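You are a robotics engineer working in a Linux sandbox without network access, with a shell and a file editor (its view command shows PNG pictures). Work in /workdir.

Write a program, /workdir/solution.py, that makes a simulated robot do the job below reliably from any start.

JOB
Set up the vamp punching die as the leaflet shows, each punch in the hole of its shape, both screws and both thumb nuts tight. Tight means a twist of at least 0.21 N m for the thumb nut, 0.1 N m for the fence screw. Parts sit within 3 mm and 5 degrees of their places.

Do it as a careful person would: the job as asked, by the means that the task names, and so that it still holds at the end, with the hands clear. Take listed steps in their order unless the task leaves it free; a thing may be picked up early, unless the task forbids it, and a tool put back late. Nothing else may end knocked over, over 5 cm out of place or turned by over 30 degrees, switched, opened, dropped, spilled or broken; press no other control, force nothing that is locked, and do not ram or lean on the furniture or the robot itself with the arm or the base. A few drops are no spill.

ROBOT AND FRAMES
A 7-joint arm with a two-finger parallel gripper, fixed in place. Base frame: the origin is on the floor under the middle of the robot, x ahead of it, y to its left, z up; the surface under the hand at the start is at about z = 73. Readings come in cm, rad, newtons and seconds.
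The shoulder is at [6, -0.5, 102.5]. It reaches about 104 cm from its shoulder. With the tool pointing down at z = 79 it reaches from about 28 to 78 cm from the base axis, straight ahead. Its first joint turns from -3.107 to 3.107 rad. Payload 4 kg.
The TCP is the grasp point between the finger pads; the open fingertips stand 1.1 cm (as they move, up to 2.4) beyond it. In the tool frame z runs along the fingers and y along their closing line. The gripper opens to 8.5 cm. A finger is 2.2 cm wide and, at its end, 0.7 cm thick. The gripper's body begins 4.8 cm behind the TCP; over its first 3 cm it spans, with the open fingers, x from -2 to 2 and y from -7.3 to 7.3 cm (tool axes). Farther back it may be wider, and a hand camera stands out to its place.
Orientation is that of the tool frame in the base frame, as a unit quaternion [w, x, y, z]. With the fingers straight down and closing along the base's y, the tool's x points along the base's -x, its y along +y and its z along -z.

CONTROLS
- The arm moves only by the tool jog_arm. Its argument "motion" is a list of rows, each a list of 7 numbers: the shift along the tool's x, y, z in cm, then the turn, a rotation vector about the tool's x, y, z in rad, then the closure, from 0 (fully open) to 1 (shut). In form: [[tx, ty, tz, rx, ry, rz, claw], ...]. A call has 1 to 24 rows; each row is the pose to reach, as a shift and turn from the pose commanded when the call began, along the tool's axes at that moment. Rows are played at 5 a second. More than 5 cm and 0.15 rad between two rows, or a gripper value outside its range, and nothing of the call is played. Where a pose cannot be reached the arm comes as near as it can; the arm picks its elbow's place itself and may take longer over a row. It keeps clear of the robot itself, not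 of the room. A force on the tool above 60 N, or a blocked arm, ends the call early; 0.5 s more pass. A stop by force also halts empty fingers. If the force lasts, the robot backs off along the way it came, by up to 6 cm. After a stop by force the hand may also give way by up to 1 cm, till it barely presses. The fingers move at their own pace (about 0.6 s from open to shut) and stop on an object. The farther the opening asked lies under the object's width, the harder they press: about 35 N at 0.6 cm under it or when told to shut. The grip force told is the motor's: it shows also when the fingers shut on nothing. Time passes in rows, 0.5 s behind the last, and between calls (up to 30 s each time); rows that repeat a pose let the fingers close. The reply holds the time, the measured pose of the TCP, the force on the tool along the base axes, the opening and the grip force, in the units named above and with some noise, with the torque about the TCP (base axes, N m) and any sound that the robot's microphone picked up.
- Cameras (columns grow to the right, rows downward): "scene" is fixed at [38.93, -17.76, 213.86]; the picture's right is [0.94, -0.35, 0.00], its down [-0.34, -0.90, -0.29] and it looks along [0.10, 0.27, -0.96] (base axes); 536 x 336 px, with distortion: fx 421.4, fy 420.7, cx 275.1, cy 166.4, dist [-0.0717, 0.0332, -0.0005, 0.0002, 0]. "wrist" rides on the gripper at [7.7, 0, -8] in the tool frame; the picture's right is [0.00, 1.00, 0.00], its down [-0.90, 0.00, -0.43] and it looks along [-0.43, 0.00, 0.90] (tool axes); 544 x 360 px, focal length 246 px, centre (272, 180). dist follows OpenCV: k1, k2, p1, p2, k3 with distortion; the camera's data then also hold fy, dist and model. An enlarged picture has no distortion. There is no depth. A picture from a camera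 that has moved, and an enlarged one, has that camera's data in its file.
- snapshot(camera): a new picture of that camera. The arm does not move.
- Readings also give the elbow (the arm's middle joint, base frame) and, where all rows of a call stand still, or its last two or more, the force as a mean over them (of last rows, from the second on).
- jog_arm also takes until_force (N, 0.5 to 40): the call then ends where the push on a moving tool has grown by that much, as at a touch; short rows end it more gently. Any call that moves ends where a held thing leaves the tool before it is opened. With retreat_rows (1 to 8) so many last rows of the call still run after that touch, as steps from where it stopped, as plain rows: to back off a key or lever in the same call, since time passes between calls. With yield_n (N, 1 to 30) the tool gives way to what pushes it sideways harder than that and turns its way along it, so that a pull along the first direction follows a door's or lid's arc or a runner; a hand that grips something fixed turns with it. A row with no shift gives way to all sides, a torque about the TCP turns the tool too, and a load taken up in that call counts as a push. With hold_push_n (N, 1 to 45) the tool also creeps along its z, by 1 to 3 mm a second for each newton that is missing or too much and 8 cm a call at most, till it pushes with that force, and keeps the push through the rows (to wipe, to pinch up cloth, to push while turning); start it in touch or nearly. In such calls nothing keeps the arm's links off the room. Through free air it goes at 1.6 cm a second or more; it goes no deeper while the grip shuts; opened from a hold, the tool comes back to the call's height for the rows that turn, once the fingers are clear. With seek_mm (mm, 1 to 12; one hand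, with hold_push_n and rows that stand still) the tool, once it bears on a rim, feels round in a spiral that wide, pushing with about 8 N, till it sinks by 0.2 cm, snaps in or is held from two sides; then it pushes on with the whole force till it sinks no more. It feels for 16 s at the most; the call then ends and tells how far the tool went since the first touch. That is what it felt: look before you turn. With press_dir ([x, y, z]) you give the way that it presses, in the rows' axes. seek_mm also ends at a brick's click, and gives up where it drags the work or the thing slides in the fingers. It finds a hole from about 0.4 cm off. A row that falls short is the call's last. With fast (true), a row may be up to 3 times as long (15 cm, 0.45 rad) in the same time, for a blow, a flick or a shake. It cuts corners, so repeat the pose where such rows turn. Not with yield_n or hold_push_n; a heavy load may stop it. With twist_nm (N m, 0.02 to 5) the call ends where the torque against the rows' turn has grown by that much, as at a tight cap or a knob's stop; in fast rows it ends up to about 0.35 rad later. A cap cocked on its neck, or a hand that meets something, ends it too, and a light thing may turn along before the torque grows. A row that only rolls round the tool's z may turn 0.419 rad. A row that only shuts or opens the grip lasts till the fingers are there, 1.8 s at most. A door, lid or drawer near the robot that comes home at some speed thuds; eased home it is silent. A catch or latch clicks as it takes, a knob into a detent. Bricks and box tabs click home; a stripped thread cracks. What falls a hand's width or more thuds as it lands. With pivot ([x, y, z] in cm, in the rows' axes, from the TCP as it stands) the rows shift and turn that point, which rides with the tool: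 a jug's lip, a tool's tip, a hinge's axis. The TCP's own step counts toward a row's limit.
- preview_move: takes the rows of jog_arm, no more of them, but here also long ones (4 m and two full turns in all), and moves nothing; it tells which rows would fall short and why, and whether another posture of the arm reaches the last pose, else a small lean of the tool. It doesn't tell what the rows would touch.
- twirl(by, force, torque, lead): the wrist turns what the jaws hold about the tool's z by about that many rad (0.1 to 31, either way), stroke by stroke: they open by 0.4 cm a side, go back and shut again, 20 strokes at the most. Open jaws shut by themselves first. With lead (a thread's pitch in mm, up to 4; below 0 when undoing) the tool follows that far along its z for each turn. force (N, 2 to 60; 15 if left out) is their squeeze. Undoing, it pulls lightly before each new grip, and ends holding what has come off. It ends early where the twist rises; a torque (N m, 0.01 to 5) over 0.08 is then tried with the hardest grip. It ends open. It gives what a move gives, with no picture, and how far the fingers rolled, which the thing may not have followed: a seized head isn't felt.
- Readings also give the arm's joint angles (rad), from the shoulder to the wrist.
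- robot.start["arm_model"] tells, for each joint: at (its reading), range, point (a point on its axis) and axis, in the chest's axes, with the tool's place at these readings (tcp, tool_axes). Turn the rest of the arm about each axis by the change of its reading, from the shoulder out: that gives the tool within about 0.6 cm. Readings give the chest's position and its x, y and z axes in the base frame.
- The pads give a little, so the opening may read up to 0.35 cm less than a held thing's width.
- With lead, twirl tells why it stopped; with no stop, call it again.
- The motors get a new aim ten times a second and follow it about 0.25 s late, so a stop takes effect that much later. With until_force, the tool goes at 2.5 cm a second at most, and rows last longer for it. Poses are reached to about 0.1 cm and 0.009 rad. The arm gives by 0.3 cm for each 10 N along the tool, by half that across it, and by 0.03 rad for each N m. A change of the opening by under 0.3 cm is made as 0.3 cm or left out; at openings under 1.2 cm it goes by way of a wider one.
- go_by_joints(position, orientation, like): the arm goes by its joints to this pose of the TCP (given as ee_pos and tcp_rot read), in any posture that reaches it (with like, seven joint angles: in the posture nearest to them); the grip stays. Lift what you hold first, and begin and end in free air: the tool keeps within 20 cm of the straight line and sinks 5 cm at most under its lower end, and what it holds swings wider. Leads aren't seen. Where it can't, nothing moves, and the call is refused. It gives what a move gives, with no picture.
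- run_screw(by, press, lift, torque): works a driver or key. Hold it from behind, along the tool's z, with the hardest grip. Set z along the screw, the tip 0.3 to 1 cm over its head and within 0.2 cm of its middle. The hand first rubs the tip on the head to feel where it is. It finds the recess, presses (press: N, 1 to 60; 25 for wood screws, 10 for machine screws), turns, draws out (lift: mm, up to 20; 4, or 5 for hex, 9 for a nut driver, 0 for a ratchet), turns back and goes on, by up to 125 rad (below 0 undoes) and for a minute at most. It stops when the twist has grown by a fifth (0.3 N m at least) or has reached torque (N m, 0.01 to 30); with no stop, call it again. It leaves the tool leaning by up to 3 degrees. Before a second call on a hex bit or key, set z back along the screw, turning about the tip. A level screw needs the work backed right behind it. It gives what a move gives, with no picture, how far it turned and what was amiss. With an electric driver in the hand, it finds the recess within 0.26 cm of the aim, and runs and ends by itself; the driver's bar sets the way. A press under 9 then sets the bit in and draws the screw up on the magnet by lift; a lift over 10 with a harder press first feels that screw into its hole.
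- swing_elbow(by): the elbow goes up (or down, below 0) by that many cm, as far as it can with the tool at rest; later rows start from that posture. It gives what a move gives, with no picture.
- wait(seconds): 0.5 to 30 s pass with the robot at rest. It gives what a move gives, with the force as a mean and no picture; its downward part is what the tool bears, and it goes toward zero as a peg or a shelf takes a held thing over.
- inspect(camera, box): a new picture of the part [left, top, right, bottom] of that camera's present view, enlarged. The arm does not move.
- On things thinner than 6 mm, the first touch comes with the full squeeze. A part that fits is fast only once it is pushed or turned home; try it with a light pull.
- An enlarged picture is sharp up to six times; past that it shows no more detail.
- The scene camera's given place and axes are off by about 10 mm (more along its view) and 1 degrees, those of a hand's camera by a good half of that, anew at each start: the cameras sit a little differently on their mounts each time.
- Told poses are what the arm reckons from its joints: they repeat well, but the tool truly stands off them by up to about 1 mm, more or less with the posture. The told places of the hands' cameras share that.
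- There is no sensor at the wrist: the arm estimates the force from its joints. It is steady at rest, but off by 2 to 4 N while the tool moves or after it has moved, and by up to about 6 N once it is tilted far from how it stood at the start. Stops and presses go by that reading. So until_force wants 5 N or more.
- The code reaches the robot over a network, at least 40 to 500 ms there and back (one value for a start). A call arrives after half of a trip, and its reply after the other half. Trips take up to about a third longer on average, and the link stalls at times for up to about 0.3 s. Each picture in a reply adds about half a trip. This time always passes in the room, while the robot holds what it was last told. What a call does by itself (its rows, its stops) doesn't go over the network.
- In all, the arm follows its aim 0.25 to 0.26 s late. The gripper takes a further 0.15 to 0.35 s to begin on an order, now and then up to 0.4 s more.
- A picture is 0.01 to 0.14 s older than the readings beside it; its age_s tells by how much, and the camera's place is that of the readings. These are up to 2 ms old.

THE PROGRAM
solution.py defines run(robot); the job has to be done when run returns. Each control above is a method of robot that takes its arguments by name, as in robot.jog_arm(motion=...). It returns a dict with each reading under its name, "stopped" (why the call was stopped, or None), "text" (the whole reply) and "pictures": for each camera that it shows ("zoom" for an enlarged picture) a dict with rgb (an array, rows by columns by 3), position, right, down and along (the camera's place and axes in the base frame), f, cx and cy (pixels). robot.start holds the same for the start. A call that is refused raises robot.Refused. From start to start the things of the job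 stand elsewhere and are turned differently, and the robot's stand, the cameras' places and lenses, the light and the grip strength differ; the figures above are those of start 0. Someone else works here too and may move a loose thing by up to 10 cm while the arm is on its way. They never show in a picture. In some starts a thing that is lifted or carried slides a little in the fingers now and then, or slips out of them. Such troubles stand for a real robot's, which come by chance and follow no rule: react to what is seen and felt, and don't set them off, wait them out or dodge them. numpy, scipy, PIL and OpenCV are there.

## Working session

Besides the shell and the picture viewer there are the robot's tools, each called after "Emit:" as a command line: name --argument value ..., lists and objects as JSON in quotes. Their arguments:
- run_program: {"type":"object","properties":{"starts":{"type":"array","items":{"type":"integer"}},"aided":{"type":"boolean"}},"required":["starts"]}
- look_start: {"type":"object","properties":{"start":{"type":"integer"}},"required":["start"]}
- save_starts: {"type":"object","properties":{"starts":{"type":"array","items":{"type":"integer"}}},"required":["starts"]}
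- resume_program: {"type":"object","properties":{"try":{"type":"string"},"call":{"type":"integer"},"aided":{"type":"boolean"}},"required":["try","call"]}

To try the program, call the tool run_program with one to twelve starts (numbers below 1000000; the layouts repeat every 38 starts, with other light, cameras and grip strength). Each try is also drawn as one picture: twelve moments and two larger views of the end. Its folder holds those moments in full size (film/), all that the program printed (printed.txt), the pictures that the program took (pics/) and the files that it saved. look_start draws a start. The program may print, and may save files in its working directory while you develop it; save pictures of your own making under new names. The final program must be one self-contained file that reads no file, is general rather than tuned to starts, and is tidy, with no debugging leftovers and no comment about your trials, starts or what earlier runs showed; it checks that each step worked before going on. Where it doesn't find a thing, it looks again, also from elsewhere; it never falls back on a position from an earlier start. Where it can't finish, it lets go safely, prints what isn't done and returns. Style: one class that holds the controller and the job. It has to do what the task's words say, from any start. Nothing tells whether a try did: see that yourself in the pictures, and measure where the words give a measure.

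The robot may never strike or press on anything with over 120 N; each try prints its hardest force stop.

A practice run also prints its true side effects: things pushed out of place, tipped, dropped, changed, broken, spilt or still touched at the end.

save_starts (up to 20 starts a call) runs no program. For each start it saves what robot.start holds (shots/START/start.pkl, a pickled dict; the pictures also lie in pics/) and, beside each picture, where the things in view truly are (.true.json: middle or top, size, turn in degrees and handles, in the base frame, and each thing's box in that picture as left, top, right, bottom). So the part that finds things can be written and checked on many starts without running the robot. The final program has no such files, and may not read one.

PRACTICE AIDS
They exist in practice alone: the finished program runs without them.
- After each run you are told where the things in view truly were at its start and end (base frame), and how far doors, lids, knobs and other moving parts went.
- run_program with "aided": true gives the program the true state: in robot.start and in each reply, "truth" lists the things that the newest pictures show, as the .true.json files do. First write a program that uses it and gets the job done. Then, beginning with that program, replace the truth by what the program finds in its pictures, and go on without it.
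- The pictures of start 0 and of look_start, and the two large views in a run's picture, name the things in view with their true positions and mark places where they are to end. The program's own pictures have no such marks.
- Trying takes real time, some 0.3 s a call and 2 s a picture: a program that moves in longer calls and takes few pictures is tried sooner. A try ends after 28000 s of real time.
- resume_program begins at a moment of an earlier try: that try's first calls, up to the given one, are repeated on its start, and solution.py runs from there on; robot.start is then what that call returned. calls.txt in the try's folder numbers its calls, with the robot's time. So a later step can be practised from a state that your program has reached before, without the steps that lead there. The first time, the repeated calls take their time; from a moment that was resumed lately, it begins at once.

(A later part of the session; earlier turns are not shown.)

```bash
cd /workdir && cat src/a_geom.py src/b_vision.py
```

```text
"""Sets up the vamp punching die as its leaflet shows.

Lengths are in cm, angles in rad, poses are 4x4 matrices. The die's frame has its origin on the
board under the middle of the base, x along the base, y away from the fence and z up.
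"""
from itertools import product
from types import SimpleNamespace as Record

import cv2
import numpy as np
from numpy.linalg import inv, norm
from scipy import ndimage
from scipy.spatial.transform import Rotation

X, Y, Z = np.eye(3)
deg = np.radians


# ---------------------------------------------------------------- poses

def pose(shift=(0, 0, 0), turn=(0, 0, 0)):
    """The pose with this position and rotation vector."""
    result = np.eye(4)
    result[:3, :3] = cv2.Rodrigues(np.array(turn, float))[0]
    result[:3, 3] = shift
    return result


def nudged(place, shift=(0, 0, 0), turn=(0, 0, 0)):
    """The pose turned about its own origin and shifted, both along the outer axes."""
    result = pose(turn=turn) @ place
    result[:3, 3] = place[:3, 3] + shift
    return result


def carry(place, points):
    return np.asarray(points, float) @ place[:3, :3].T + place[:3, 3]


def turn_of(place):
    return Rotation.from_matrix(place[:3, :3]).as_rotvec()


def unit(vector):
    return vector / np.maximum(norm(vector, axis=-1, keepdims=True), 1e-9)


def turn_onto(a, b):
    """The shortest turn that takes direction a to direction b."""
    axis = np.cross(a, b)
    return unit(axis) * np.arctan2(norm(axis), a @ b)


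def wrap(angle):
    return (angle + np.pi) % (2 * np.pi) - np.pi


def circle_of(count):
    return np.arange(count) * 2 * np.pi / count


# ---------------------------------------------------------------- shapes

def disc(diameter, x=0, y=0, corners=24):
    angles = circle_of(corners)
    return np.c_[np.cos(angles), np.sin(angles)] * diameter / 2 + (x, y)


def oblong(length, width, x=0, y=0, rounding=0):
    corners = np.array([(1, 1), (-1, 1), (-1, -1), (1, -1)]) * (length / 2 - rounding, width / 2 - rounding)
    if rounding:
        angles = (np.arange(4)[:, None] + np.linspace(0, 1, 4)).ravel() * np.pi / 2
        corners = np.repeat(corners, 4, axis=0) + rounding * np.c_[np.cos(angles), np.sin(angles)]
    return corners + (x, y)


def diamond(side, x=0, y=0):
    return disc(side * 2 ** 0.5, x, y, corners=4)


def shape(*prisms, spacing=0.2):
    """A body of convex prisms (outline, bottom, top, holes...): its edge samples and bounding planes.

    A sample holds its point, the edge's direction and the normals of the two faces that meet there.
    """
    samples, hulls, corners = [], [], []

    def add_edge(start, end, face_a, face_b):
        count = max(1, round(norm(end - start) / spacing))
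        for share in (np.arange(count) + 0.5) / count:
            samples.append([start + share * (end - start), unit(end - start), face_a, face_b])

    for outline, bottom, top, *holes in prisms:
        ring = np.c_[outline, np.zeros(len(outline))]
        following = np.roll(ring, -1, axis=0)
        sides = unit(np.cross(following - ring, Z))
        for i, side in enumerate(sides):
            add_edge(ring[i] + bottom * Z, ring[i] + top * Z, sides[i - 1], side)
        for height, face in ((bottom, -Z), (top, Z)):
            for start, end, side in zip(ring, following, sides):
                add_edge(start + height * Z, end + height * Z, side, face)
            for hole in holes:
                for start, end in zip(hole, np.roll(hole, -1, axis=0)):
                    add_edge(np.r_[start, height], np.r_[end, height], face, face)
        hulls.append(np.r_[np.c_[sides, -(sides * ring).sum(1)], [[0, 0, 1, -top], [0, 0, -1, bottom]]])
        corners.append(np.r_[ring + bottom * Z, ring + top * Z])
    points, along, face_a, face_b = np.array(samples).transpose(1, 0, 2)
    bend = (face_a * face_b).sum(1)
    low, high = points.min(0), points.max(0)
    return Record(points=points, along=along, face_a=face_a, face_b=face_b, sharp=(bend < 0.5) | (bend > 0.9999),
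                  hulls=hulls, corners=corners, middle=(low + high) / 2, radius=norm(high - low) / 2, top=high[2])


def hidden(points, eye, body):
    """Which points the body hides from the eye, all in the body's frame."""
    result = np.zeros(len(points), bool)
    for planes in body.hulls:
        start = points @ planes[:, :3].T + planes[:, 3] + 0.02
        slope = (eye - points) @ planes[:, :3].T
        crossing = -start / np.where(abs(slope) < 1e-9, 1e-9, slope)
        enter = np.where(slope < 0, crossing, 0).max(1).clip(0)
        result |= enter < np.where(slope >= 0, crossing, 1).min(1)
    return result


def facing_edges(body, eye):
    """The numbers of the body's edge samples that the eye sees, given in the body's frame."""
    sight = eye - body.points
    a, b = (sight * body.face_a).sum(1) > 0, (sight * body.face_b).sum(1) > 0
    seen = np.flatnonzero((a ^ b) | (body.sharp & a))
    return seen[~hidden(body.points[seen], eye, body)] if len(body.hulls) > 1 else seen


# ---------------------------------------------------------------- pictures

def project(view, points):
    """The pixels of points that are given in the camera's frame."""
    return points[..., :2] / np.maximum(points[..., 2:], 0.1) * view.f + view.centre


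def sample(image, pixels):
    rows = pixels.reshape(len(pixels), -1, 2).astype(np.float32)
    values = cv2.remap(image, rows, None, cv2.INTER_LINEAR, borderMode=cv2.BORDER_REPLICATE)
    return values.reshape(pixels.shape[:-1] + image.shape[2:])


def tones(view):
    """The picture on a logarithmic scale, where an edge is as strong in the shade as in the light."""
    return cv2.GaussianBlur(np.log(view.rgb + np.float32(30)), (0, 0), 0.8)


def contour(view, body, place, blockers=()):
    """The body's visible edge samples: points (its frame), pixels and normals in the picture.

    The body's place and those of the blockers (body, place) are given in the camera's frame.
    """
    seen = facing_edges(body, inv(place)[:3, 3])
    points = carry(place, body.points[seen])
    pixels = project(view, points)
    along = project(view, points + 0.01 * body.along[seen] @ place[:3, :3].T) - pixels
    keep = (pixels > 4).all(1) & (pixels < np.array(view.rgb.shape[1::-1]) - 5).all(1)
    keep &= norm(along, axis=1) * points[:, 2] / view.f > 0.002
    for blocker, spot in blockers:
        back = inv(spot)
        keep[keep] = ~hidden(carry(back, points[keep]), back[:3, 3], blocker)
    return body.points[seen][keep], pixels[keep], unit(along[keep]) @ [[0, 1], [-1, 0]]


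def nearest_edges(image, pixels, normals, reach):
    """How far along each normal the likeliest edge lies, and how clear it is (0 to 1)."""
    steps = np.arange(-np.ceil(reach) - 2, np.ceil(reach) + 3)
    lines = pixels[:, None] + steps[:, None] * normals[:, None]
    aside = normals[:, None] @ [[0, 1], [-1, 0]]
    left, middle, right = (sample(image, lines + k * aside) for k in (-1, 0, 1))
    band = (left + middle + right) / 3
    across = norm(band[:, 2:] - band[:, :-2], axis=2)
    lengthwise = norm(right - left, axis=2)[:, 1:-1]
    clear = (across - lengthwise).clip(0)
    clear = (clear / (across + 0.12))[:, 1:-1]
    before, here, after = across[:, :-2], across[:, 1:-1], across[:, 2:]
    steps = steps[2:-2]
    clear = clear * ((here >= before) & (here > after))
    best = np.arange(len(pixels)), (clear * np.exp(-(steps / reach) ** 2)).argmax(1)
    fraction = (after - before)[best] / np.maximum(2 * (2 * here - before - after)[best], 1e-6)
    return steps[best[1]] + fraction.clip(-0.5, 0.5), clear[best]


def align(sightings, spread, reaches):
    """Finds the figures that bring bodies onto their edges in pictures.

    A sighting is (view, body, place, blockers), where place(figures) is the body's pose in the camera's frame.
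    The figures are expected within spread of zero; reaches are the search ranges (cm) of the rounds.
    Returns the figures and, for each sighting, how well its visible samples lie on edges and their number.
    """
    spread = np.array(spread, float)
    figures = np.zeros(len(spread))
    images = [tones(view) for view, *_ in sightings]
    for reach in (*reaches, 0):
        matches, support = [], []
        for image, (view, body, place, blockers) in zip(images, sightings):
            spot = place(figures)
            points, pixels, normals = contour(view, body, spot, blockers)
            if len(points) < 4:
                support.append((0, 0))
                continue
            scale = view.f / norm(carry(spot, body.middle))
            span = max(2.0, max(reach, 0.04) * scale)
            offsets, clear = nearest_edges(image, pixels, normals, span)
            support.append(((clear * np.exp(-(offsets / span) ** 2)).mean(), len(points)))
            slopes = [((project(view, carry(place(figures + step), points)) - pixels) * normals).sum(1) / 1e-3
                      for step in np.diag(spread * 1e-3)] if reach else []
            matches.append((np.transpose(slopes), offsets, clear, np.full(len(points), span)))
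        if not reach or not matches:
            break
        slopes, offsets, clear, span = (np.concatenate(column) for column in zip(*matches))
        step = np.zeros(len(spread))
        for _ in range(4):
            weights = clear / span ** 2 / (1 + (3 * (offsets - slopes @ step) / span) ** 2)
            step = np.linalg.solve(slopes.T * weights @ slopes + np.eye(len(spread)),
                                   slopes.T * weights @ offsets - figures / spread)
        figures = figures + step * spread
    return figures, np.array(support, float)


def edge_field(image, blur):
    """Thin edges as their doubled direction times their clearness, spread over blur pixels."""
    gx, gy = (cv2.Sobel(image, cv2.CV_32F, *order, scale=0.25) for order in ((1, 0), (0, 1)))
    cos, sin, power = ((a * b).sum(2) for a, b in ((gx - gy, gx + gy), (2 * gx, gy), (np.hypot(gx, gy),) * 2))
    strength = np.sqrt(power)
    angle = np.arctan2(sin, cos) / 2
    grid = np.dstack(np.meshgrid(*map(np.arange, image.shape[1::-1])))
    step = np.dstack([np.cos(angle), np.sin(angle)])
    ridge = (strength >= sample(strength, grid + step)) & (strength > sample(strength, grid - step))
    field = np.dstack([cos, sin]) * (ridge / (power + 0.15 ** 2))[..., None]
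    return cv2.GaussianBlur(field.astype(np.float32), (0, 0), blur) * blur * 2.5


def doubled(normals):
    return np.c_[normals[:, 0] ** 2 - normals[:, 1] ** 2, 2 * normals[:, 0] * normals[:, 1]]


def grid_of(step, *reaches):
    """Shifts a step apart, up to the given reach along each axis."""
    return np.array(list(product(*[step * np.arange(-round(r / step), round(r / step) + 1) for r in reaches])))


def slide(views, body, places, shifts, blur):
    """Rates how well the body lies on edges at each of the places, moved by each of that place's shifts."""
    total, count = np.zeros(np.shape(shifts)[:2]), np.zeros((len(places), 1))
    for view in views:
        back = inv(view.eye)
        middle = carry(back @ places[0], body.middle)
        field = edge_field(tones(view), max(1, blur * view.f / norm(middle)))
        for i, place in enumerate(places):
            points, _, normals = contour(view, body, back @ place, view.blockers)
            if len(points):
                moved = carry(back @ place, points) + (shifts[i] @ back[:3, :3].T)[:, None]
                total[i] += (sample(field, project(view, moved)) * doubled(normals)).sum((1, 2))
                count[i] += len(points)
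    return total / (count + 10)


def best_shift(views, body, place, shifts, blur):
    return shifts[slide(views, body, [place], [shifts], blur).argmax()]


def plan_view(view, image, plane, size, cell):
    """The image as it falls on a plane, in cells from the plane's origin on."""
    onto = (inv(view.eye) @ plane)[:3, [0, 1, 3]] * (cell, cell, 1)
    lens = np.array([[view.f, 0, view.centre[0]], [0, view.f, view.centre[1]], [0, 0, 1]])
    return cv2.warpPerspective(image, lens @ onto, size, flags=cv2.INTER_LINEAR | cv2.WARP_INVERSE_MAP)


def open_pixels(view, others=()):
    """1 where neither the hand nor one of the others (body, place) is in the picture."""
    mask = np.ones(view.rgb.shape[:2], np.float32)
    for body, place in view.blockers + [(other, inv(view.eye) @ spot) for other, spot in others]:
        for corners in body.corners:
            cv2.fillConvexPoly(mask, cv2.convexHull(project(view, carry(place, corners)).astype(np.int32)), 0)
    return mask


def plan_edges(views, plane, extent, cell):
    """The edges that the views agree on in a plane."""
    size = tuple(2 * int(length / cell) for length in extent)
    field, cover = np.zeros((size[1], size[0], 2), np.float32), np.zeros(size[::-1], np.float32)
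    for view in views:
        image, valid = (plan_view(view, layer, plane, size, cell / 2) for layer in (tones(view), open_pixels(view)))
        valid = cv2.erode(valid, np.ones((7, 7))) > 0.99
        field += edge_field(image, 1.6) * valid[..., None]
        cover += valid
    field = cv2.resize(field / (cover + 0.3)[..., None], None, fx=0.5, fy=0.5, interpolation=cv2.INTER_AREA)
    return Record(field=field, plane=plane @ pose((cell / 4, cell / 4, 0)), cell=cell)


def outline_matches(edges, sort):
    """The likeliest places of a flat thing whose top face lies in the plane of these edges."""
    body, height = sort.body, sort.grip[1]
    rim = (abs(body.points[:, 2] - height) < 1e-6) & (body.face_b[:, 2] > 0.5)
    points, normals = body.points[rim] / edges.cell, np.cross(body.along[rim], Z)
    half = int(norm(points[:, :2], axis=1).max()) + 2
    field = np.pad(edges.field, ((half, half), (half, half), (0, 0)))
    best, best_angle = np.zeros((2, *edges.field.shape[:2]))
    for angle in np.arange(0, np.pi * (2 if sort.turns == 1 else 1), 1.5 / half):
        turn = pose(turn=Z * angle)
        x, y = np.round(carry(turn, points)[:, :2] + half).astype(int).T
        pattern = np.zeros((2 * half + 1, 2 * half + 1, 2), np.float32)
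        np.add.at(pattern, (y, x), doubled(carry(turn, normals)) / len(points))
        score = cv2.matchTemplate(field, pattern, cv2.TM_CCORR)
        best_angle[score > best] = angle
        best = np.maximum(best, score)
    peaks = np.argwhere(best == ndimage.maximum_filter(best, 7))
    return [edges.plane @ pose((x * edges.cell, y * edges.cell, -height), Z * (best_angle[y, x] + half_turn))
            for y, x in peaks[np.argsort(-best[tuple(peaks.T)])[:6]]
            for half_turn in ((0, np.pi) if sort.turns == 1 else (0,))]


def refine(views, body, place, spread, reaches, others=()):
    """Moves the body onto its edges, by about spread (shift, turn about its middle) along the base's axes.

    Returns its place and its support in each view. The others (body, place) may hide it.
    """
    centred = place @ pose(body.middle)

    def moved(figures):
        return nudged(centred, figures[:3], figures[3:]) @ pose(-body.middle)

    sightings = []
    for view in views:
        back = inv(view.eye)
        sightings.append((view, body, lambda figures, back=back: back @ moved(figures),
                          view.blockers + [(other, back @ spot) for other, spot in others]))
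    figures, support = align(sightings, np.maximum(spread, 1e-4), reaches)
    return moved(figures), support


def mean_support(support):
    return support[:, 0] @ support[:, 1] / (support[:, 1].sum() + 10)


def cut_out(view, point, radius):
    """The part of a view round this point, or None if the point is not in it."""
    seen = carry(inv(view.eye), point)
    middle, size = project(view, seen), np.array(view.rgb.shape[1::-1])
    if (middle < 3).any() or (middle > size - 4).any():
        return None
    half = radius * view.f / seen[2] + 8
    left, top = (middle - half).clip(0).astype(int)
    right, bottom = (middle + half).astype(int)
    return Record(**{**vars(view), 'rgb': view.rgb[top:bottom, left:right], 'centre': view.centre - (left, top)})


def cut_outs(views, point, radius):
    return [part for part in (cut_out(view, point, radius) for view in views) if part]


HUES = {'red': (15, 18, 0.12, 0.45), 'bronze': (47, 14, 0.3, 0.55), 'gold': (77, 14, 0.35, 0.75),
        'green': (137, 18, 0.22, 0.5), 'blue': (215, 35, 0.04, 0.3)}


def tint(view, colour):
    """How much each pixel looks like this colour, from 0 to 1."""
    red, green, blue = cv2.split(tones(view))
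    purity, hue = cv2.cartToPolar(red - green, green - blue)
    if colour in ('grey', 'black'):
        usual_purity, usual_tone = (cv2.resize(ndimage.median_filter(layer[4::8, 4::8], 13), layer.shape[::-1])
                                    for layer in (purity, green))
        neutral = (1.4 - purity / (0.7 * usual_purity + 0.03)).clip(0, 1)
        darker = (usual_tone - green) / 0.3
        return neutral * (abs(darker) if colour == 'grey' else darker + 0.7).clip(0.25, 1)
    middle, width, weak, strong = HUES[colour]
    return np.exp(-(wrap(hue - deg(middle)) / deg(width)) ** 4) * ((purity - weak) / (strong - weak)).clip(0, 1)


def spots(views, plane, extent, heights, colour, size, others, cell=0.2):
    """Points above a plane where the views agree on a spot of this colour and size, the clearest first."""
    cells = tuple(int(length / cell) for length in extent)
    total, cover = np.zeros((2, len(heights), cells[1], cells[0]), np.float32)
    for view in views:
        free = cv2.erode(open_pixels(view, others), np.ones((5, 5)))
        layers = np.dstack([cv2.GaussianBlur(tint(view, colour) * free, (0, 0), 1.2), free])
        for i, height in enumerate(heights):
            flat = plan_view(view, layers, plane @ pose(Z * height), cells, cell)
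            total[i] += flat[..., 0]
            cover[i] += flat[..., 1]
    mean = total / np.maximum(cover, 2.5)
    mean = np.array([cv2.GaussianBlur(layer, (0, 0), 0.25 * size / cell) - cv2.GaussianBlur(layer, (0, 0), size / cell)
                     for layer in mean ** 1.5])
    peaks = np.argwhere((mean == ndimage.maximum_filter(mean, (3, 5, 5))) & (mean > 0.015))
    peaks = peaks[np.argsort(-mean[tuple(peaks.T)])]
    return carry(plane, np.c_[peaks[:, 2] * cell, peaks[:, 1] * cell, heights[peaks[:, 0]]])
```

```bash
cd /workdir && cat src/c_1parts.py src/c_search.py src/d_arm.py
```

```text
# ---------------------------------------------------------------- the die's parts

def kind(name, *prisms, grip=None, turns=0, flips=False, colour=None, sure=0.42):
    """A sort of thing. It is held by prism number grip, and looks the same after 1/turns of a turn (0: any)."""
    body = shape(*prisms, spacing=0.14 if colour else 0.3)
    outline, bottom, top = prisms[grip or 0][:3]
    return Record(name=name, body=body, turns=turns, flips=flips, colour=colour, outline=outline, grip=(bottom, top), sure=sure,
                  spot=body.middle if colour == 'grey' else Z * (bottom + top) / 2)


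def both(outline, x, y=0):
    return [outline + (-x, y), outline + (x, y)]


def punch(name, shank, head, turns, colour):
    return kind(name, (shank, 0.25, 2.3), (head, 2.3, 3.7), (shank * 0.6, 0, 0.25), grip=1, turns=turns, colour=colour)


POST_HOLES = both(disc(1.1), 8.4)
BASE = kind('base', (oblong(20.4, 10, rounding=0.58), 0, 1.6, *both(disc(0.58), 4.5, -3.7)),
            *[(post, 1.6, 6.6) for post in both(disc(1), 8.4, 1.5)],
            *[(thread, 6.6, 8.55) for thread in both(disc(0.8), 8.4, 1.5)],
            *[(dowel, 1.6, 2.3) for dowel in both(disc(0.5), 5.9, 1.5)], turns=1)
FENCE = kind('fence', (oblong(12.4, 1.8, rounding=0.2), 0, 1, *both(disc(0.68), 4.5)), grip=0, turns=2)
PAD = kind('pad', (oblong(13.8, 4.6, rounding=0.4), 0, 1, *both(disc(0.7), 5.9)), grip=0, turns=2)
GUIDE = kind('guide plate', (oblong(19.8, 5.6, rounding=0.5), 0, 1, *POST_HOLES, *both(disc(0.9), 4.6, 1.3),
                             *both(diamond(0.8), 1.5, 1.3), *both(oblong(1.3, 0.6), 3.1, -1.3), disc(1.2, 0, -1.3)),
             grip=0, turns=1)
STRIKE = kind('strike plate', (oblong(19.8, 4.4, rounding=0.5), 0, 0.7, *POST_HOLES), (disc(2.6), 0.7, 2.4),
              grip=0, turns=2)
SCREW = kind('screw', (disc(0.56), 0.1, 1.77), (disc(1.1), 1.77, 2.17), (disc(0.35), 0, 0.1), grip=1, colour='grey', sure=0.3)
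SPRING = kind('spring', (disc(2.4), 0, 2.4, disc(1.1)), grip=0, flips=True, colour='red')
BUSH = kind('bush', (disc(1.9), 0, 1.4, disc(1.1)), grip=0, flips=True, colour='bronze')
NUT = kind('thumb nut', (disc(3), 0.5, 1.6, disc(0.8)), (disc(1.8), 0, 0.5), grip=0, colour='black')
LARGE = punch('large punch', disc(1.1), disc(1.7), 0, 'red')
SLOT = punch('slot punch', oblong(1.2, 0.5), oblong(1.7, 1.2), 2, 'blue')
DIAMOND = punch('diamond punch', oblong(0.7, 0.7), oblong(1.2, 1.2), 4, 'green')
ROUND = punch('round punch', disc(0.8), disc(1.4), 0, 'gold')
RACK = kind('rack', (oblong(18.4, 8.4, rounding=0.4), 0, 1.2, disc(0.9, -4.8, 2.5), diamond(0.8, 0, 2.5),
                     oblong(1.3, 0.6, 4.8, 2.5), oblong(1.3, 0.6, -7.2, -2.5), disc(1.2, -2.4, -2.5),
                     disc(0.9, 2.4, -2.5), diamond(0.8, 7.2, -2.5)), turns=1)
BLOCK = kind('screw block', (oblong(8, 2.65, rounding=0.3), 0, 1.2, *both(disc(0.6), 2.2)), turns=2)
DRIVER = kind('screwdriver', (oblong(11.5, 3.2, -5, rounding=1.2), 0.6, 1.2), (oblong(10, 0.6, 5.75), 0.6, 1.2), turns=1)
BOARD = shape((oblong(88.8, 38.8, 0, -4), -0.9, 0), (oblong(88.8, 1.5, 0, 14.65), 0, 1.2), spacing=1)
FLOOR = shape((oblong(110, 9, 0, -29.7), -1, -0.9), spacing=99)
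LEAFLET = shape(*[(oblong(52, 20, 1.5, 27 + 1.5 * step), 0, 5 + 4 * step) for step in range(7)], spacing=99)


# ---------------------------------------------------------------- heights

CELL = 0.1


def relief(middle, bodies, under=None):
    """A map of how high the bodies (body, place) stand over each cell round the middle, added to another map."""
    corner = under.corner if under else middle[:2] - 55
    heights = under.heights.copy() if under else np.full((1100, 1100), middle[2] - 0.9, np.float32)
    for body, place in bodies:
        for corners, planes in zip(body.corners, body.hulls):
            cells = (carry(place, corners)[:, :2] - corner) / CELL
            window = tuple(slice(*np.clip((low, high + 2), 0, len(heights)).astype(int))
                           for low, high in zip(cells.min(0), cells.max(0)))
            x, y = (axis * CELL + start for axis, start in zip(np.ogrid[window], corner))
            top, bottom = np.inf, -np.inf
            for a, b, c, d in planes @ inv(place):
                level = -(a * x + b * y + d) / (c if abs(c) > 1e-4 else 1e-4)
                top, bottom = (np.minimum(top, level), bottom) if c >= -1e-4 else (top, np.maximum(bottom, level))
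            heights[window] = np.maximum(heights[window], np.where(top >= bottom, top, 0))
    return Record(corner=corner, heights=heights)


def widened(ground, margin):
    """The map with everything on it grown sideways by the margin, or shrunk if that is below zero."""
    size = 2 * round(abs(margin) / CELL) + 1
    grow = cv2.dilate if margin > 0 else cv2.erode
    return Record(corner=ground.corner,
                  heights=grow(ground.heights, cv2.getStructuringElement(cv2.MORPH_ELLIPSE, (size, size))))


def height_at(ground, points):
    cells = ((points[..., :2] - ground.corner) / CELL + 0.5).astype(int).clip(0, len(ground.heights) - 1)
    return ground.heights[cells[..., 0], cells[..., 1]]


def sunk(ground, points):
    """How far the deepest of the points lies under the map's surface."""
    return (height_at(ground, points) - points[..., 2]).max(-1)


# ---------------------------------------------------------------- recognising parts

def attitudes(sort, tilts):
    """Ways that a part may be turned, with its axis at these angles from upright."""
    result = []
    for tilt in tilts:
        steps = 32 if np.sin(tilt) < 0.1 else 4 if np.sin(tilt) > 0.98 else 16
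        spins = circle_of(steps)[:steps // sort.turns] if sort.turns else [0]
        result += [pose(turn=Z * heading) @ pose(turn=Y * tilt) @ pose(turn=Z * spin)
                   for heading in circle_of(max(1, round(24 * np.sin(tilt)))) for spin in spins]
    return result


def recognise(views, sort, spot, tilts, ground, others):
    """How well the views bear out a small part that rests on the ground near the spot, and its pose."""
    views = cut_outs(views, spot, 5)
    places = [pose(spot) @ turn @ pose(-sort.spot) for turn in attitudes(sort, deg(tilts))]
    shifts = np.tile(grid_of(0.16, 0.8, 0.8, 0), (len(places), 1, 1))
    for place, shift in zip(places, shifts):
        shift[:, 2] = sunk(ground, carry(place, sort.body.points[::3]) + shift[:, None])
    scores = slide(views, sort.body, places, shifts, 0.11)
    fits = []
    for i in np.argsort(-scores.max(1))[:4]:
        place, support = refine(views, sort.body, nudged(places[i], shifts[i, scores[i].argmax()]),
                                (0.3, 0.3, 0.1, 0.15, 0.15, 0.2), (0.25, 0.18, 0.12, 0.08), others)
        afloat = abs(sunk(ground, carry(place, sort.body.points)))
        fits.append((mean_support(support) - 0.2 * max(0, afloat - 0.25), place))
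    return max(fits, key=lambda fit: fit[0])


# ---------------------------------------------------------------- the arm and its hand

SHOULDER, UPPER_ARM, FOREARM, WRIST_TO_TCP = np.array([6, 0, 102.5]), 42.08, 31.44, 30.95
FULL_OPENING = 8.5
PAD_FRAME = np.eye(4)[:, [2, 0, 1, 3]]


def hand(yaw, pitch=0):
    """The hand pointing down with its camera toward yaw, then pitched toward the camera's side."""
    return pose(turn=Z * (yaw + np.pi)) @ pose(turn=Y * (np.pi + pitch))


def tool_at(joints):
    """The tool's pose for joint angles that keep the elbow in the arm's upright plane."""
    q1, q2, _, q4, q5, q6, q7 = joints
    return (pose(SHOULDER, Z * q1) @ pose(turn=Y * q2) @ pose(Z * UPPER_ARM, Y * q4) @ pose(Z * FOREARM, -Z * q5)
            @ pose(turn=Y * q6) @ pose(Z * WRIST_TO_TCP, Z * (np.pi - q7)))


def joints_for(tool):
    """The inverse of tool_at; beyond the arm's reach it gives the stretched arm."""
    x, y, z = tool[:3, 3] - WRIST_TO_TCP * tool[:3, 2] - SHOULDER
    bend = (x * x + y * y + z * z - UPPER_ARM ** 2 - FOREARM ** 2) / (2 * UPPER_ARM * FOREARM)
    q1, q4 = np.arctan2(y, x), np.arccos(min(1, max(-1, bend)))
    q2 = np.arctan2(np.hypot(x, y), z) - np.arctan2(FOREARM * np.sin(q4), UPPER_ARM + FOREARM * np.cos(q4))
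    wrist = (pose(turn=Z * q1) @ pose(turn=Y * (q2 + q4))).T @ tool
    return np.array([q1, q2, 0, q4, -np.arctan2(wrist[1, 2], wrist[0, 2]), np.arccos(min(1, wrist[2, 2])),
                     np.arctan2(wrist[2, 1], wrist[2, 0])])


def strain(tool):
    """How awkward the pose is for the arm: 0 when easy, infinite when out of range."""
    _, q2, _, q4, q5, q6, q7 = joints_for(tool)
    spare = np.array([q2 + 0.35, q4 - 0.25, 2.48 - q4, 2.0 - abs(q5), q6 - 0.3, 1.95 - q6, 2.8 - abs(q7)])
    return np.inf if spare.min() < 0 else (0.3 - spare).clip(0).sum() + 0.03 * abs(q7)


def bearing(point):
    return np.arctan2(point[1] - SHOULDER[1], point[0] - SHOULDER[0])


def tip_reach(opening):
    """How far the fingertips stand beyond the TCP."""
    return np.sqrt(5.9 ** 2 - (opening / 2 - 0.49) ** 2) - 3.4


def pads(opening):
    """The two finger pads with their rubber faces, in PAD_FRAME."""
    middle = tip_reach(opening) - 1.875
    rounded, square = oblong(3.75, 2.2, middle, rounding=0.48), oblong(3.75, 2.2, middle)
    outline = np.r_[rounded[:4], square[1:3], rounded[12:]]
    return shape(*[(outline, *sorted(side * (opening / 2 + np.array(layer))))
                   for side in (-1, 1) for layer in ((0, 0.15), (0.15, 0.66))], spacing=0.13)


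def fingers(opening):
    """What the hand hides from its own camera, in the tool's frame."""
    tip = tip_reach(opening)
    return shape(*[(finger, tip - 6, tip + 0.03) for finger in
                   (oblong(2.26, 1.5, 0, side * (opening / 2 + 0.72)) for side in (-1, 1))],
                 *[(oblong(3, 5, 0, side * (opening / 2 + 2.8)), -9, tip - 3.3) for side in (-1, 1)], spacing=9)


def between(start, end, share):
    return nudged(start, share * (end[:3, 3] - start[:3, 3]), share * turn_of(end @ inv(start)))


def line(start, end, step=4.5):
    """Poses along the straight way, at most step apart."""
    count = int(max(norm(end[:3, 3] - start[:3, 3]) / step, norm(turn_of(end @ inv(start))) / 0.13)) + 1
    return [between(start, end, (i + 1) / count) for i in range(count)]


def swing(start, end, roll, step=4.5):
    """Poses along the way on which all joints turn evenly; roll is the last joint's angle at the start."""
    first, last = joints_for(start), joints_for(end)
    first[6] = roll + wrap(first[6] - roll)
    count = 4
    while True:
        poses = [tool_at(first + (last - first) * i / count) for i in range(count + 1)]
        longest = max(max(norm(b[:3, 3] - a[:3, 3]) / step, norm(turn_of(b @ inv(a))) / 0.14) for a, b in zip(poses, poses[1:]))
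        if longest <= 1:
            return line(start, poses[1], step + 0.1) + poses[2:-1] + line(poses[-2], end, step + 0.1)
        count = int(count * longest) + 1
```

```bash
cd /workdir && cat src/e_class.py; cat src/build.sh dev/hooks.py dev/run_collect.py dev/all.py dev/vlib.py dev/t_things.py dev/frames.py
```

```text
# ---------------------------------------------------------------- the job

class Setback(Exception):
    """A step did not work out."""


class DieSetter:
    """Finds the die and its parts with the hand's camera and puts them together."""

    def __init__(self, robot):
        self.robot = robot
        self.read(robot.start)
        self.goal = self.here
        self.claw = 1 - min(self.opening / FULL_OPENING, 1)
        self.told_mount = inv(self.here) @ self.told_eye(robot.start['pictures']['wrist'])
        self.correction = np.eye(4)
        self.frame = None

    # ------------------------------------------------------------ moving

    def read(self, reply):
        self.here = pose(reply['ee_pos'], Rotation.from_quat(np.roll(reply['tcp_rot'], -1)).as_rotvec())
        self.joints = np.array(reply['joint angles'])
        self.opening = reply['grip_width']
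        self.force = np.array(reply['force'])
        return reply

    def play(self, poses, **guards):
        """Takes the tool through the poses. Returns why it stopped early, or None."""
        while poses:
            back, rows = inv(self.goal), []
            for place in poses[:24]:
                step = back @ place
                if rows and norm(turn_of(step)) > 2.9:
                    break
                rows.append([*step[:3, 3], *turn_of(step), self.claw])
            reply = self.read(self.robot.jog_arm(motion=rows, **guards))
            if reply['stopped'] or 'out of reach' in reply['text']:
                self.goal = self.here
                return reply['stopped'] or 'a pose is out of reach'
            self.goal, poses = poses[len(rows) - 1], poses[len(rows):]
        return None

    def move(self, poses):
        """Goes through free air and comes to rest."""
        stopped = self.play(poses + poses[-1:] * 2)
        if stopped:
            raise Setback(stopped)
        self.goal = between(self.goal, self.here, 0.5)

    def set_opening(self, opening):
        self.claw = float(np.clip(1 - opening / FULL_OPENING, 0, 1))
        self.read(self.robot.jog_arm(motion=[[0] * 6 + [self.claw]]))

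    def travel(self, target):
        self.move(swing(self.goal, target, self.joints[6]))
        if abs(self.joints[2]) > 0.7:
            self.read(self.robot.swing_elbow(by=30))

    def take_posture(self, target):
        """Goes to a pose in free air with the elbow straight up."""
        try:
            self.read(self.robot.go_by_joints(
                position=target[:3, 3].tolist(), like=joints_for(target).tolist(),
                orientation=np.roll(Rotation.from_matrix(target[:3, :3]).as_quat(), 1).tolist()))
            self.goal = self.here
        except self.robot.Refused:
            pass
        self.travel(target)

    # ------------------------------------------------------------ looking

    @staticmethod
    def told_eye(picture):
        return np.r_[np.c_[picture['right'], picture['down'], picture['along'], picture['position']], [[0, 0, 0, 1]]]

    @property
    def mount(self):
        return self.told_mount @ self.correction

    def photo(self, points, margin=0.0):
        """A picture of the hand's camera that is enlarged to these points and a margin (cm) round them."""
        lens = self.robot.start['pictures']['wrist']
        size = np.array(lens['rgb'].shape[1::-1])
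        seen = carry(inv(self.here @ self.mount), points)
        pixels = project(Record(f=lens['f'], centre=(lens['cx'], lens['cy'])), seen)
        span = np.ptp(pixels, axis=0) + 2 * margin * lens['f'] / seen[:, 2].mean()
        half = size / 2 * np.clip((span / size).max(), 1 / 6, 0.99)
        middle = np.clip((pixels.min(0) + pixels.max(0)) / 2, half, size - half)
        picture = self.robot.inspect(camera='wrist', box=np.r_[middle - half, middle + half].tolist())['pictures']['zoom']
        told = self.told_eye(picture)
        return Record(rgb=picture['rgb'], f=picture['f'], centre=np.array([picture['cx'], picture['cy']]) - 0.5,
                      told=told, eye=told @ self.correction, tool=told @ inv(self.told_mount), opening=self.opening,
                      blockers=[(fingers(self.opening), inv(self.mount))])

    def viewpoint(self, point, yaw, distance, lean=(0, 0, 0)):
        """A pose from which the camera sees the point above the fingers, looking down but for the lean."""
        sight = carry(self.mount, unit(np.array([0, -0.24, 1])) * distance)
        outward = np.cross(carry(pose(turn=Z * bearing(point)), X), Z)
        options = []
        for extra in deg(np.arange(-40, 51, 5)):
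            tool = pose(point, outward * extra) @ pose(turn=lean) @ hand(yaw, deg(12)) @ pose(-sight)
            options.append((abs(extra) + strain(tool), tool))
        return min(options, key=lambda option: option[0])[1]

    def finger_views(self):
        views = []
        for opening in (7, 1.2):
            self.set_opening(opening)
            views.append(self.photo(carry(self.here @ PAD_FRAME, pads(self.opening).points), 1.1))
            views[-1].blockers = []
        return views

    def calibrate(self, finger_views, die_views=()):
        """Finds where the camera really sits on the hand, together with the die's place if that is in view."""
        start, frame = self.correction, self.frame

        def corrected(figures):
            return start @ pose(figures[:3], figures[3:6])

        def moved(figures):
            return nudged(frame, figures[6:9], Z * figures[9])

        sightings = [(view, pads(view.opening), lambda figures: inv(self.told_mount @ corrected(figures)) @ PAD_FRAME, [])
                     for view in finger_views]
        sightings += [(view, BASE.body, lambda figures, view=view: inv(view.told @ corrected(figures)) @ moved(figures),
                       view.blockers) for view in die_views]
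        figures, support = align(sightings, [0.3] * 3 + [0.01] * 3 + [1, 1, 1, 0.05], (0.2, 0.2, 0.15, 0.1, 0.1, 0.05, 0.05))
        self.correction = corrected(figures)
        if die_views:
            self.frame = moved(figures)
        return support[:, 0].min()

    def find_die(self):
        """Finds the die's base and calibrates the camera on it and on the finger pads."""
        first = bearing(self.here[:3, 3])
        finger_views = None
        for offset in deg([0, 35, -35, 15, -15, 70, -70]):
            middle = carry(pose(SHOULDER * (1, 1, 0), Z * (first + offset)), [53, 0, 73.5])
            overview = self.viewpoint(middle, first + offset, 46)
            self.take_posture(overview)
            finger_views = self.finger_views()
            shifts = grid_of(0.16, 1.6, 1.6, 2.6) @ finger_views[0].eye[:3, :3].T
            score = sum(slide([view], pads(view.opening), [view.eye @ inv(self.mount) @ PAD_FRAME], [shifts], 0.1)
                        for view in finger_views)
            self.correction = self.correction @ pose(-shifts[score.argmax()] @ finger_views[0].eye[:3, :3])
            self.calibrate(finger_views)
            area = pose(middle, Z * (first + offset)) @ pose((-24, -42, 0))
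            views = [self.photo(carry(area, [(4, side, 0), (44, side + 44, 0)])) for side in (0, 40)]
            fits = [refine(views, BASE.body, place, (1, 1, 1, 0, 0, 0.05), (0.8, 0.6, 0.4, 0.3, 0.2))
                    for place in outline_matches(plan_edges(views, area @ pose(Z * 2), (48, 84), 0.4), BASE)]
            self.frame = max(fits, key=lambda fit: mean_support(fit[1]))[0]
            views = []
            for yaw, lean in ((-80, 0), (0, -18), (80, 0), (20, 28)):
                self.travel(self.viewpoint(carry(self.frame, Z * 3), self.heading + deg(yaw), 28, self.frame[:3, 0] * deg(lean)))
                views.append(self.photo(carry(self.frame, BASE.body.points), 1.5))
                self.frame = nudged(self.frame, best_shift(views, BASE.body, self.frame, grid_of(0.2, 1.4, 1.4, 1.4), 0.15))
                self.frame, support = refine(views, BASE.body, self.frame, (1, 1, 1, 0, 0, 0.05), (0.4, 0.3, 0.2))
            quality = self.calibrate(finger_views, views)
            self.note('calib', quality, self.correction[:3, 3], turn_of(self.correction), self.frame[:3, 3], turn_of(self.frame))
            if quality > 0.3:
                return
        raise Setback('the die is not to be found')

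    @property
    def heading(self):
        """The direction of the die's y axis."""
        return np.arctan2(self.frame[1, 1], self.frame[0, 1])

    def survey_views(self):
        views = []
        for column, (forward, sideways), row in product((-28, 0, 28), ((14, -19), (-15, 0), (14, 19)), (5, -15.5)):
            tile = self.frame @ pose((column, row, 1))
            lean = tile[:3, :3] @ deg([forward + 0.6 * (row + 5), sideways - 0.4 * column, 0])
            self.travel(self.viewpoint(tile[:3, 3], self.heading, 37, lean))
            views.append(self.photo(carry(tile, np.c_[diamond(1) * (24, 16), np.zeros(4)]), 0.4))
        return views

    def bodies(self, but=None):
        return [(thing.sort.body, thing.place) for thing in self.things if thing is not but]

    def find_flat(self, views, edges, sort):
        fits = []
        for place in outline_matches(edges, sort):
            seeing = [view for view in views if len(contour(view, sort.body, inv(view.eye) @ place)[0]) > 20]
            place, support = refine(seeing, sort.body, place, (0.5, 0.5, 0, 0, 0, 0.05), (0.4, 0.3, 0.15), self.bodies())
            fits.append((mean_support(support), place))
        score, place = max(fits, key=lambda fit: fit[0])
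        self.note('flat', sort.name, round(score, 2), (inv(self.frame) @ place)[:3, 3])
        if score > (0.25 if sort is DRIVER else 0.42):
            self.things.append(Record(sort=sort, place=place, score=score))

    def find_small(self, views, sort, count, ground):
        others = self.bodies()
        found = []
        width = np.ptp(sort.outline[:, 0])
        for spot in spots(views, self.frame @ pose((-48, -27, 0)), (96, 47), np.arange(-0.3, 4, 0.7), sort.colour, width,
                          others + [(FLOOR, self.frame)] * (sort is SCREW))[:count + 9]:
            if sum(score > sort.sure for score, _ in found) >= count:
                break
            if any(score > sort.sure and norm(carry(place, sort.spot)[:2] - spot[:2]) < width / 2 for score, place in found):
                continue
            uneven = np.ptp(height_at(ground, spot + grid_of(0.5, 2.5, 2.5, 0))) > 0.3
            found.append(recognise(views, sort, spot, (0, 82, 90, 180) + (20, 40, 60, 110) * uneven, ground, others))
        found.sort(key=lambda fit: -fit[0])
        self.note('small', sort.name, np.array([score for score, _ in found]))
        for score, place in found:
            middle = carry(place, sort.body.middle)
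            apart = all(norm(carry(thing.place, thing.sort.body.middle) - middle) > 0.9 for thing in self.things)
            if count and apart and score > 0.6 * sort.sure:
                self.things.append(Record(sort=sort, place=place, score=score))
                count -= 1

    def find_things(self, views):
        self.things = [Record(sort=BASE, place=self.frame)]
        edges = plan_edges(views, self.frame @ pose((-48, -27, 1)), (96, 47), 0.3)
        for sort in (GUIDE, RACK, STRIKE, PAD, FENCE, BLOCK, DRIVER):
            self.find_flat(views, edges, sort)
        ground = widened(relief(self.frame[:3, 3], [(BOARD, self.frame)] + self.bodies()), -0.15)
        for sort, count in ((SPRING, 2), (LARGE, 1), (SLOT, 2), (DIAMOND, 2), (ROUND, 2), (BUSH, 2), (NUT, 2), (SCREW, 2)):
            self.find_small(views, sort, count, ground)
#!/bin/sh
# usage: build.sh [dev run file]
cd /workdir
if [ -n "$1" ]; then cat src/[a-y]_*.py dev/hooks.py $1 > solution.py; else cat src/[a-z]_*.py | grep -v '^ *self\.note(' > solution.py; fi


# ======== development hooks
import pickle, time
np.set_printoptions(precision=3, suppress=True, linewidth=200)
class Spy:
    def __init__(s, robot): s.r = robot; s.calls = 0; s.time = robot.start['time_s']; s.f = open('calls.log', 'w'); s.truth = robot.start.get('truth')
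    def __getattr__(s, name):
        a = getattr(s.r, name)
        if name in ('start', 'Refused'): return a
        def call(**kw):
            s.calls += 1
            try: r = a(**kw)
            except s.r.Refused as e: print(s.calls, name, kw, 'REFUSED', e, file=s.f, flush=True); raise
            s.time = r.get('time_s', s.time)
            if name != 'inspect': print(s.calls, name, len(kw.get('motion', [])), {k: v for k, v in kw.items() if k != 'motion'}, r['text'].replace('\n', ' | ')[:900], file=s.f, flush=True)
            return r
        return call
class Dev(DieSetter):
    def __init__(s, robot):
        s.log = open('log.txt', 'w'); s.shots = []; s.t0 = time.time(); super().__init__(Spy(robot))
    def note(s, *a): print('[%d t%.0f r%.0f c%.0f]' % (s.robot.calls, s.robot.time, time.time() - s.t0, time.process_time()), *a, file=s.log, flush=True)
    def photo(s, *a, **k):
        v = super().photo(*a, **k); v.n = len(s.shots); s.shots.append(0)
        pickle.dump(vars(v), open('v%03d.pkl' % v.n, 'wb')); return v
def run(robot):
    s = Dev(robot); s.find_die(); s.note(s.joints)
    V = s.survey_views(); s.note(s.joints)
    pickle.dump(dict(frame=s.frame, correction=s.correction, told_mount=s.told_mount, views=[v.n for v in V]), open('survey.pkl', 'wb'))
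import glob
for f in sorted(glob.glob('/workdir/src/[a-y]_*.py'))+['/workdir/dev/vlib.py']: exec(compile(open(f).read(),f,'exec'))
import sys,pickle,time,glob
sys.path.insert(0,'/workdir/dev')
from frames import dieframe,things
from mont import mont
import numpy as np
np.set_printoptions(precision=3,suppress=True,linewidth=170)
def draw(view,items,scale=1,crop=None):
    im=cv2.resize(np.ascontiguousarray(view.rgb[:,:,::-1]),None,fx=scale,fy=scale,interpolation=cv2.INTER_CUBIC)
    for body,place,bl,*c in items:
        _,px,n=contour(view,body,place,bl)
        for p in px: cv2.circle(im,tuple(int(x) for x in np.round(((p+0.5)*scale-0.5)*16)),12,c[0] if c else (255,0,255),-1,cv2.LINE_AA,4)
    return im
def fit_dims(make,sight,x0,spread,reaches,verbose=False):
    """sight: list of (view, key, place(x), blockers); make(x,key)->shape. joint GN over x (dims and poses)."""
    x=np.array(x0,float); spread=np.array(spread,float); ims=[tones(s[0]) for s in sight]
    for reach in reaches:
        rows=[]; sup=[]; cache={}
        def mk(k,key):
            if (k,key) not in cache:
                y=x.copy()
                if k>=0: y[k]+=1e-5
                cache[k,key]=make(y,key)
            return cache[k,key]
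        for im,(v,key,place,bl,idx) in zip(ims,sight):
            b=mk(-1,key); T=place(x); pts,px,n=contour(v,b,T,bl)
            if len(pts)<4: sup.append(0); continue
            look={tuple(p):i for i,p in enumerate(b.points)}; ii=np.array([look[tuple(p)] for p in pts])
            span=max(2,reach*v.f/norm(carry(T,b.middle))); off,cl=nearest_edges(im,px,n,span)
            J=np.zeros((len(pts),len(x)))
            for k in idx:
                y=x.copy(); y[k]+=1e-5; bb=mk(k,key) if k<make.n else b
                if len(bb.points)!=len(b.points): bb=b
                J[:,k]=((project(v,carry(place(y),bb.points[ii]))-px)*n).sum(1)/1e-5*spread[k]
            rows.append((J,off,cl,np.full(len(pts),span))); sup.append((cl*np.exp(-(off/span)**2)).mean())
        J,off,cl,span=(np.concatenate(c) for c in zip(*rows)); st=np.zeros(len(x))
        for _ in range(4):
            w=cl/span**2/(1+(3*(off-J@st)/span)**2)
            st=np.linalg.solve(J.T*w@J+np.eye(len(x)),J.T*w@off-(x-x0)/spread)
        x=x+st*spread
    return x,np.array(sup)
def loadv(run,n):
    return Record(**pickle.load(open(f'/workdir/runs/{run}/v{n:03d}.pkl','rb')))
def show(run,ns,out='/workdir/m0.png',cols=3,size=None):
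    ims=[]
    for n in ns:
        im=np.ascontiguousarray(loadv(run,n).rgb[:,:,::-1]); cv2.putText(im,str(n),(5,20),0,0.7,(255,0,255),2); ims.append(im)
    mont(ims,cols,out,size)
STARTS=(0,2,4,9,10,11,13,14,16,19)
def loads(st,r='019'):
    run=f'{r}_start{st}'; S=pickle.load(open(f'/workdir/runs/{run}/survey.pkl','rb')); return S,[loadv(run,n) for n in S['views']]
def ortho(V,frame,corner,extent,z,cell,grid=5):
    size=tuple(int(e/cell) for e in extent); acc=np.zeros((size[1],size[0],3),np.float32); cov=np.zeros(size[::-1],np.float32)
    for v in V:
        pl=frame@pose((*corner,z)); m=plan_view(v,open_pixels(v),pl,size,cell); acc+=plan_view(v,v.rgb.astype(np.float32),pl,size,cell)*m[...,None]; cov+=m
    im=np.ascontiguousarray((acc/np.maximum(cov,1e-3)[...,None]).astype(np.uint8)[::-1,:,::-1])
    if grid:
        for u in np.arange(np.ceil(corner[0]/grid)*grid,corner[0]+extent[0],grid):
            for w in np.arange(np.ceil(corner[1]/grid)*grid,corner[1]+extent[1],grid):
                p=(int(round((u-corner[0])/cell)),size[1]-1-int(round((w-corner[1])/cell))); cv2.drawMarker(im,p,(255,0,255),cv2.MARKER_CROSS,7)
    return im
def strip(V,k,T,r=2.6,n=3,size=200,over=True):
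    ims=[]
    for v in cut_outs(V,carry(T,k.body.middle),r)[:n]:
        sc=size/max(v.rgb.shape[:2]); im=draw(v,[(k.body,inv(v.eye)@T,v.blockers)] if over else [],sc)
        c=np.zeros((size,size,3),np.uint8); c[:im.shape[0],:im.shape[1]]=im[:size,:size]; ims.append(c)
    return ims+[np.zeros((size,size,3),np.uint8)]*(n-len(ims))
def offline(S,quiet=False):
    s=DieSetter.__new__(DieSetter); s.frame=S['frame']; s.correction=S['correction']; s.told_mount=S['told_mount']
    s.notes=[]; s.note=(lambda *a: s.notes.append(a)) if quiet else (lambda *a: print(*a)); return s
def describe(s,t):
    D=inv(s.frame)@t.place; return '%s %.2f[%.1f,%.1f,%.2f t%.0f]'%(t.sort.name[:5],t.score,*D[:3,3],np.degrees(np.arccos(np.clip(D[2,2],-1,1))))
exec(open('/workdir/dev/all.py').read())
for st in eval(sys.argv[1]):
    S,V=loads(st); t0=time.process_time(); s=offline(S,True); s.find_things(V)
    print(st,len(s.things),'%.0fs'%(time.process_time()-t0),'flat',[float(n[2]) for n in s.notes if n[0]=='flat'])
    print('   ',' '.join(n[1][:3]+str(np.round(n[2][:4],2)).replace('0.','.')+'n%d'%len(n[2]) for n in s.notes if n[0]=='small'))
    print('   ',' '.join(describe(s,t) for t in s.things[8:] if t.sort is SCREW or t.score<.42 or abs((inv(s.frame)@t.place)[2,3])>.12 or t.place[2,2]<.997))
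    pickle.dump([(t.sort.name,t.place) for t in s.things],open(f'runs/019_start{st}/things.pkl','wb'))
import json,glob,numpy as np
def things(i):
    th={}
    for f in glob.glob(f'/workdir/shots/{i}/pics/*.true.json'):
        for t in json.load(open(f))['things']: th[(t['name'],tuple(t['centre']))]=t
    return list(th.values())
def dieframe(i):
    g=[t for t in things(i%38) if t['name']=='guide plate'][0]; a=np.radians(g['yaw'])
    U=np.array([[np.cos(a),-np.sin(a),0],[np.sin(a),np.cos(a),0],[0,0,1]])
    return np.array([*g['centre'][:2],73.9])+U@[25.0,0.4,0],U
```

```bash
cd /workdir && sed -i 's/uneven = np.ptp(height_at(ground, spot + grid_of(0.5, 2.5, 2.5, 0))) > 0.3/uneven = bool(np.ptp(height_at(ground, spot + grid_of(0.5, 2.5, 2.5, 0))) > 0.3)/' src/e_class.py && export OPENBLAS_NUM_THREADS=1; (python3 dev/t_things.py 0,2,4,9,10 > /tmp/a.txt 2>&1 & python3 dev/t_things.py 11,13,14,16,19 > /tmp/b.txt 2>&1; wait); cat /tmp/a.txt /tmp/b.txt
```

```text
0 23 22s flat [0.68, 0.68, 0.51, 0.69, 0.66, 0.7, 0.4]
    spr[.64 .63]n2 lar[.53]n1 slo[.51 .49]n2 dia[.49 .45]n2 rou[.51 .48]n2 bus[.64 .49]n2 thu[.59 .57]n2 scr[.34 .32]n2
    slot  0.51[-4.2,-15.2,0.63 t90] slot  0.49[39.5,7.5,0.59 t90] bush 0.49[12.3,-25.5,-0.02 t91] screw 0.34[-11.1,-16.4,0.22 t82] screw 0.32[-9.1,-12.3,0.30 t83]
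2 23 29s flat [0.62, 0.57, 0.54, 0.62, 0.63, 0.63, 0.35]
    spr[.59 .57]n2 lar[.46]n1 slo[.49 .46]n2 dia[.45 .43]n2 rou[.49 .3  .24 .19]n11 bus[.62 .58]n2 thu[.55 .5 ]n2 scr[.36 .32 .24]n3
    sprin 0.57[13.1,-4.4,2.46 t179] slot  0.49[36.6,6.5,0.70 t91] round 0.30[6.1,-24.7,-0.44 t61] screw 0.36[4.6,-13.9,0.24 t80] screw 0.24[-2.4,-9.2,0.70 t97]
4 23 26s flat [0.67, 0.63, 0.6, 0.69, 0.75, 0.69, 0.43]
    spr[.66 .65]n2 lar[.49]n1 slo[.54 .52]n2 dia[.53 .44]n2 rou[.57 .55]n2 bus[.69 .64]n2 thu[.52 .51]n2 scr[.35 .31]n2
    sprin 0.65[12.7,-12.6,2.47 t180] slot  0.54[39.1,4.5,0.58 t89] slot  0.52[-4.6,8.5,0.56 t88] thumb 0.52[17.3,-23.7,-0.20 t44] screw 0.35[11.3,2.7,0.23 t84] screw 0.31[-12.8,-0.7,0.28 t83]
9 23 34s flat [0.63, 0.55, 0.55, 0.61, 0.62, 0.62, 0.29]
    spr[.58 .57]n2 lar[.49]n1 slo[.51 .49]n2 dia[.41 .4  .3  .28]n11 rou[.48 .46]n2 bus[.59 .43]n2 thu[.47 .46]n2 scr[.39 .38 .27 .26]n7
    sprin 0.58[11.9,10.9,2.46 t179] slot  0.51[32.6,-0.5,0.70 t91] slot  0.49[5.2,9.0,0.55 t89] diamo 0.41[40.8,6.1,0.02 t1] diamo 0.40[34.2,17.7,-0.81 t38] bush 0.43[5.9,-25.4,0.07 t93] thumb 0.46[-0.1,-21.4,0.02 t5] screw 0.39[32.4,15.4,1.07 t56] screw 0.38[15.9,15.1,1.26 t55]
10 23 32s flat [0.67, 0.57, 0.51, 0.66, 0.61, 0.69, 0.38]
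    spr[.6 .6]n2 lar[.54]n1 slo[.49 .46]n2 dia[.48 .4  .25 .23]n11 rou[.52 .49]n2 bus[.61 .61]n2 thu[.54 .48]n2 scr[.53 .45]n2
    sprin 0.60[11.0,-7.7,2.38 t179] sprin 0.60[-7.1,-16.8,2.36 t179] slot  0.49[-10.1,10.0,0.60 t90] slot  0.46[36.2,-0.9,0.57 t89] diamo 0.40[36.2,12.2,0.00 t1] bush 0.61[23.0,-8.5,1.41 t178] bush 0.61[33.9,-9.4,1.39 t178] screw 0.53[9.8,18.6,-0.75 t58] screw 0.45[10.0,16.6,-0.78 t56]
11 23 23s flat [0.71, 0.63, 0.51, 0.71, 0.66, 0.66, 0.4]
    spr[.64 .6 ]n2 lar[.52]n1 slo[.5  .48]n2 dia[.48 .45]n2 rou[.53 .48]n2 bus[.68 .64]n2 thu[.53 .51]n2 scr[.34 .31 .29]n3
    slot  0.50[-7.2,12.5,0.71 t65] slot  0.48[36.9,-11.9,0.68 t91] screw 0.31[-8.3,-7.6,0.30 t83] screw 0.29[13.4,6.4,0.20 t83]
13 23 20s flat [0.69, 0.65, 0.53, 0.62, 0.71, 0.67, 0.41]
    spr[.63 .6 ]n2 lar[.52]n1 slo[.54 .47]n2 dia[.5  .46]n2 rou[.51 .46]n2 bus[.64 .62]n2 thu[.63 .57]n2 scr[.39 .33]n2
    sprin 0.63[-3.8,7.9,2.41 t180] slot  0.54[40.1,5.8,0.55 t90] slot  0.47[9.2,-14.8,0.60 t90] bush 0.64[31.1,-18.2,1.37 t180] bush 0.62[35.0,11.8,1.44 t180] screw 0.39[13.1,-15.0,0.19 t80] screw 0.33[-13.7,-4.0,0.31 t86]
14 23 23s flat [0.61, 0.59, 0.55, 0.58, 0.56, 0.63, 0.42]
    spr[.57 .54]n2 lar[.48]n1 slo[.49 .45]n2 dia[.44 .44]n2 rou[.51 .48]n2 bus[.64 .58]n2 thu[.53 .47 .19 .11]n4 scr[.4  .3  .29]n3
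    sprin 0.57[-12.5,10.9,2.52 t179] sprin 0.54[10.2,11.0,2.48 t180] slot  0.49[32.9,-4.0,0.61 t90] slot  0.45[-2.8,-13.5,0.64 t90] thumb 0.53[23.8,-23.0,-0.02 t5] screw 0.40[16.0,15.0,1.33 t56] screw 0.30[-7.1,-16.1,0.19 t77]
16 23 27s flat [0.69, 0.62, 0.54, 0.65, 0.68, 0.64, 0.36]
    spr[.61 .58]n2 lar[.5]n1 slo[.48 .48]n2 dia[.49 .46]n2 rou[.47 .39 .22 .21]n7 bus[.62 .6 ]n2 thu[.54 .49]n2 scr[.42 .34 .29 .26]n4
    slot  0.48[40.6,-9.3,0.57 t90] slot  0.48[7.5,9.7,0.64 t92] round 0.39[32.8,16.4,-0.89 t1] screw 0.42[6.1,-16.3,0.24 t80] screw 0.34[-14.8,17.6,-0.71 t60]
19 23 29s flat [0.67, 0.59, 0.58, 0.68, 0.63, 0.62, 0.39]
    spr[.62 .6 ]n2 lar[.49]n1 slo[.53 .52]n2 dia[.49 .43]n2 rou[.49 .47 .22 .22]n5 bus[.59 .48]n2 thu[.59 .58]n2 scr[.47 .47 .27 .26]n6
    slot  0.53[10.8,13.4,0.67 t91] slot  0.52[35.7,-0.7,0.66 t91] bush 0.59[6.6,-24.0,-0.30 t37] bush 0.48[35.4,6.0,0.24 t16] screw 0.47[11.8,18.0,-0.75 t57] screw 0.47[14.3,18.0,-0.69 t61]
```

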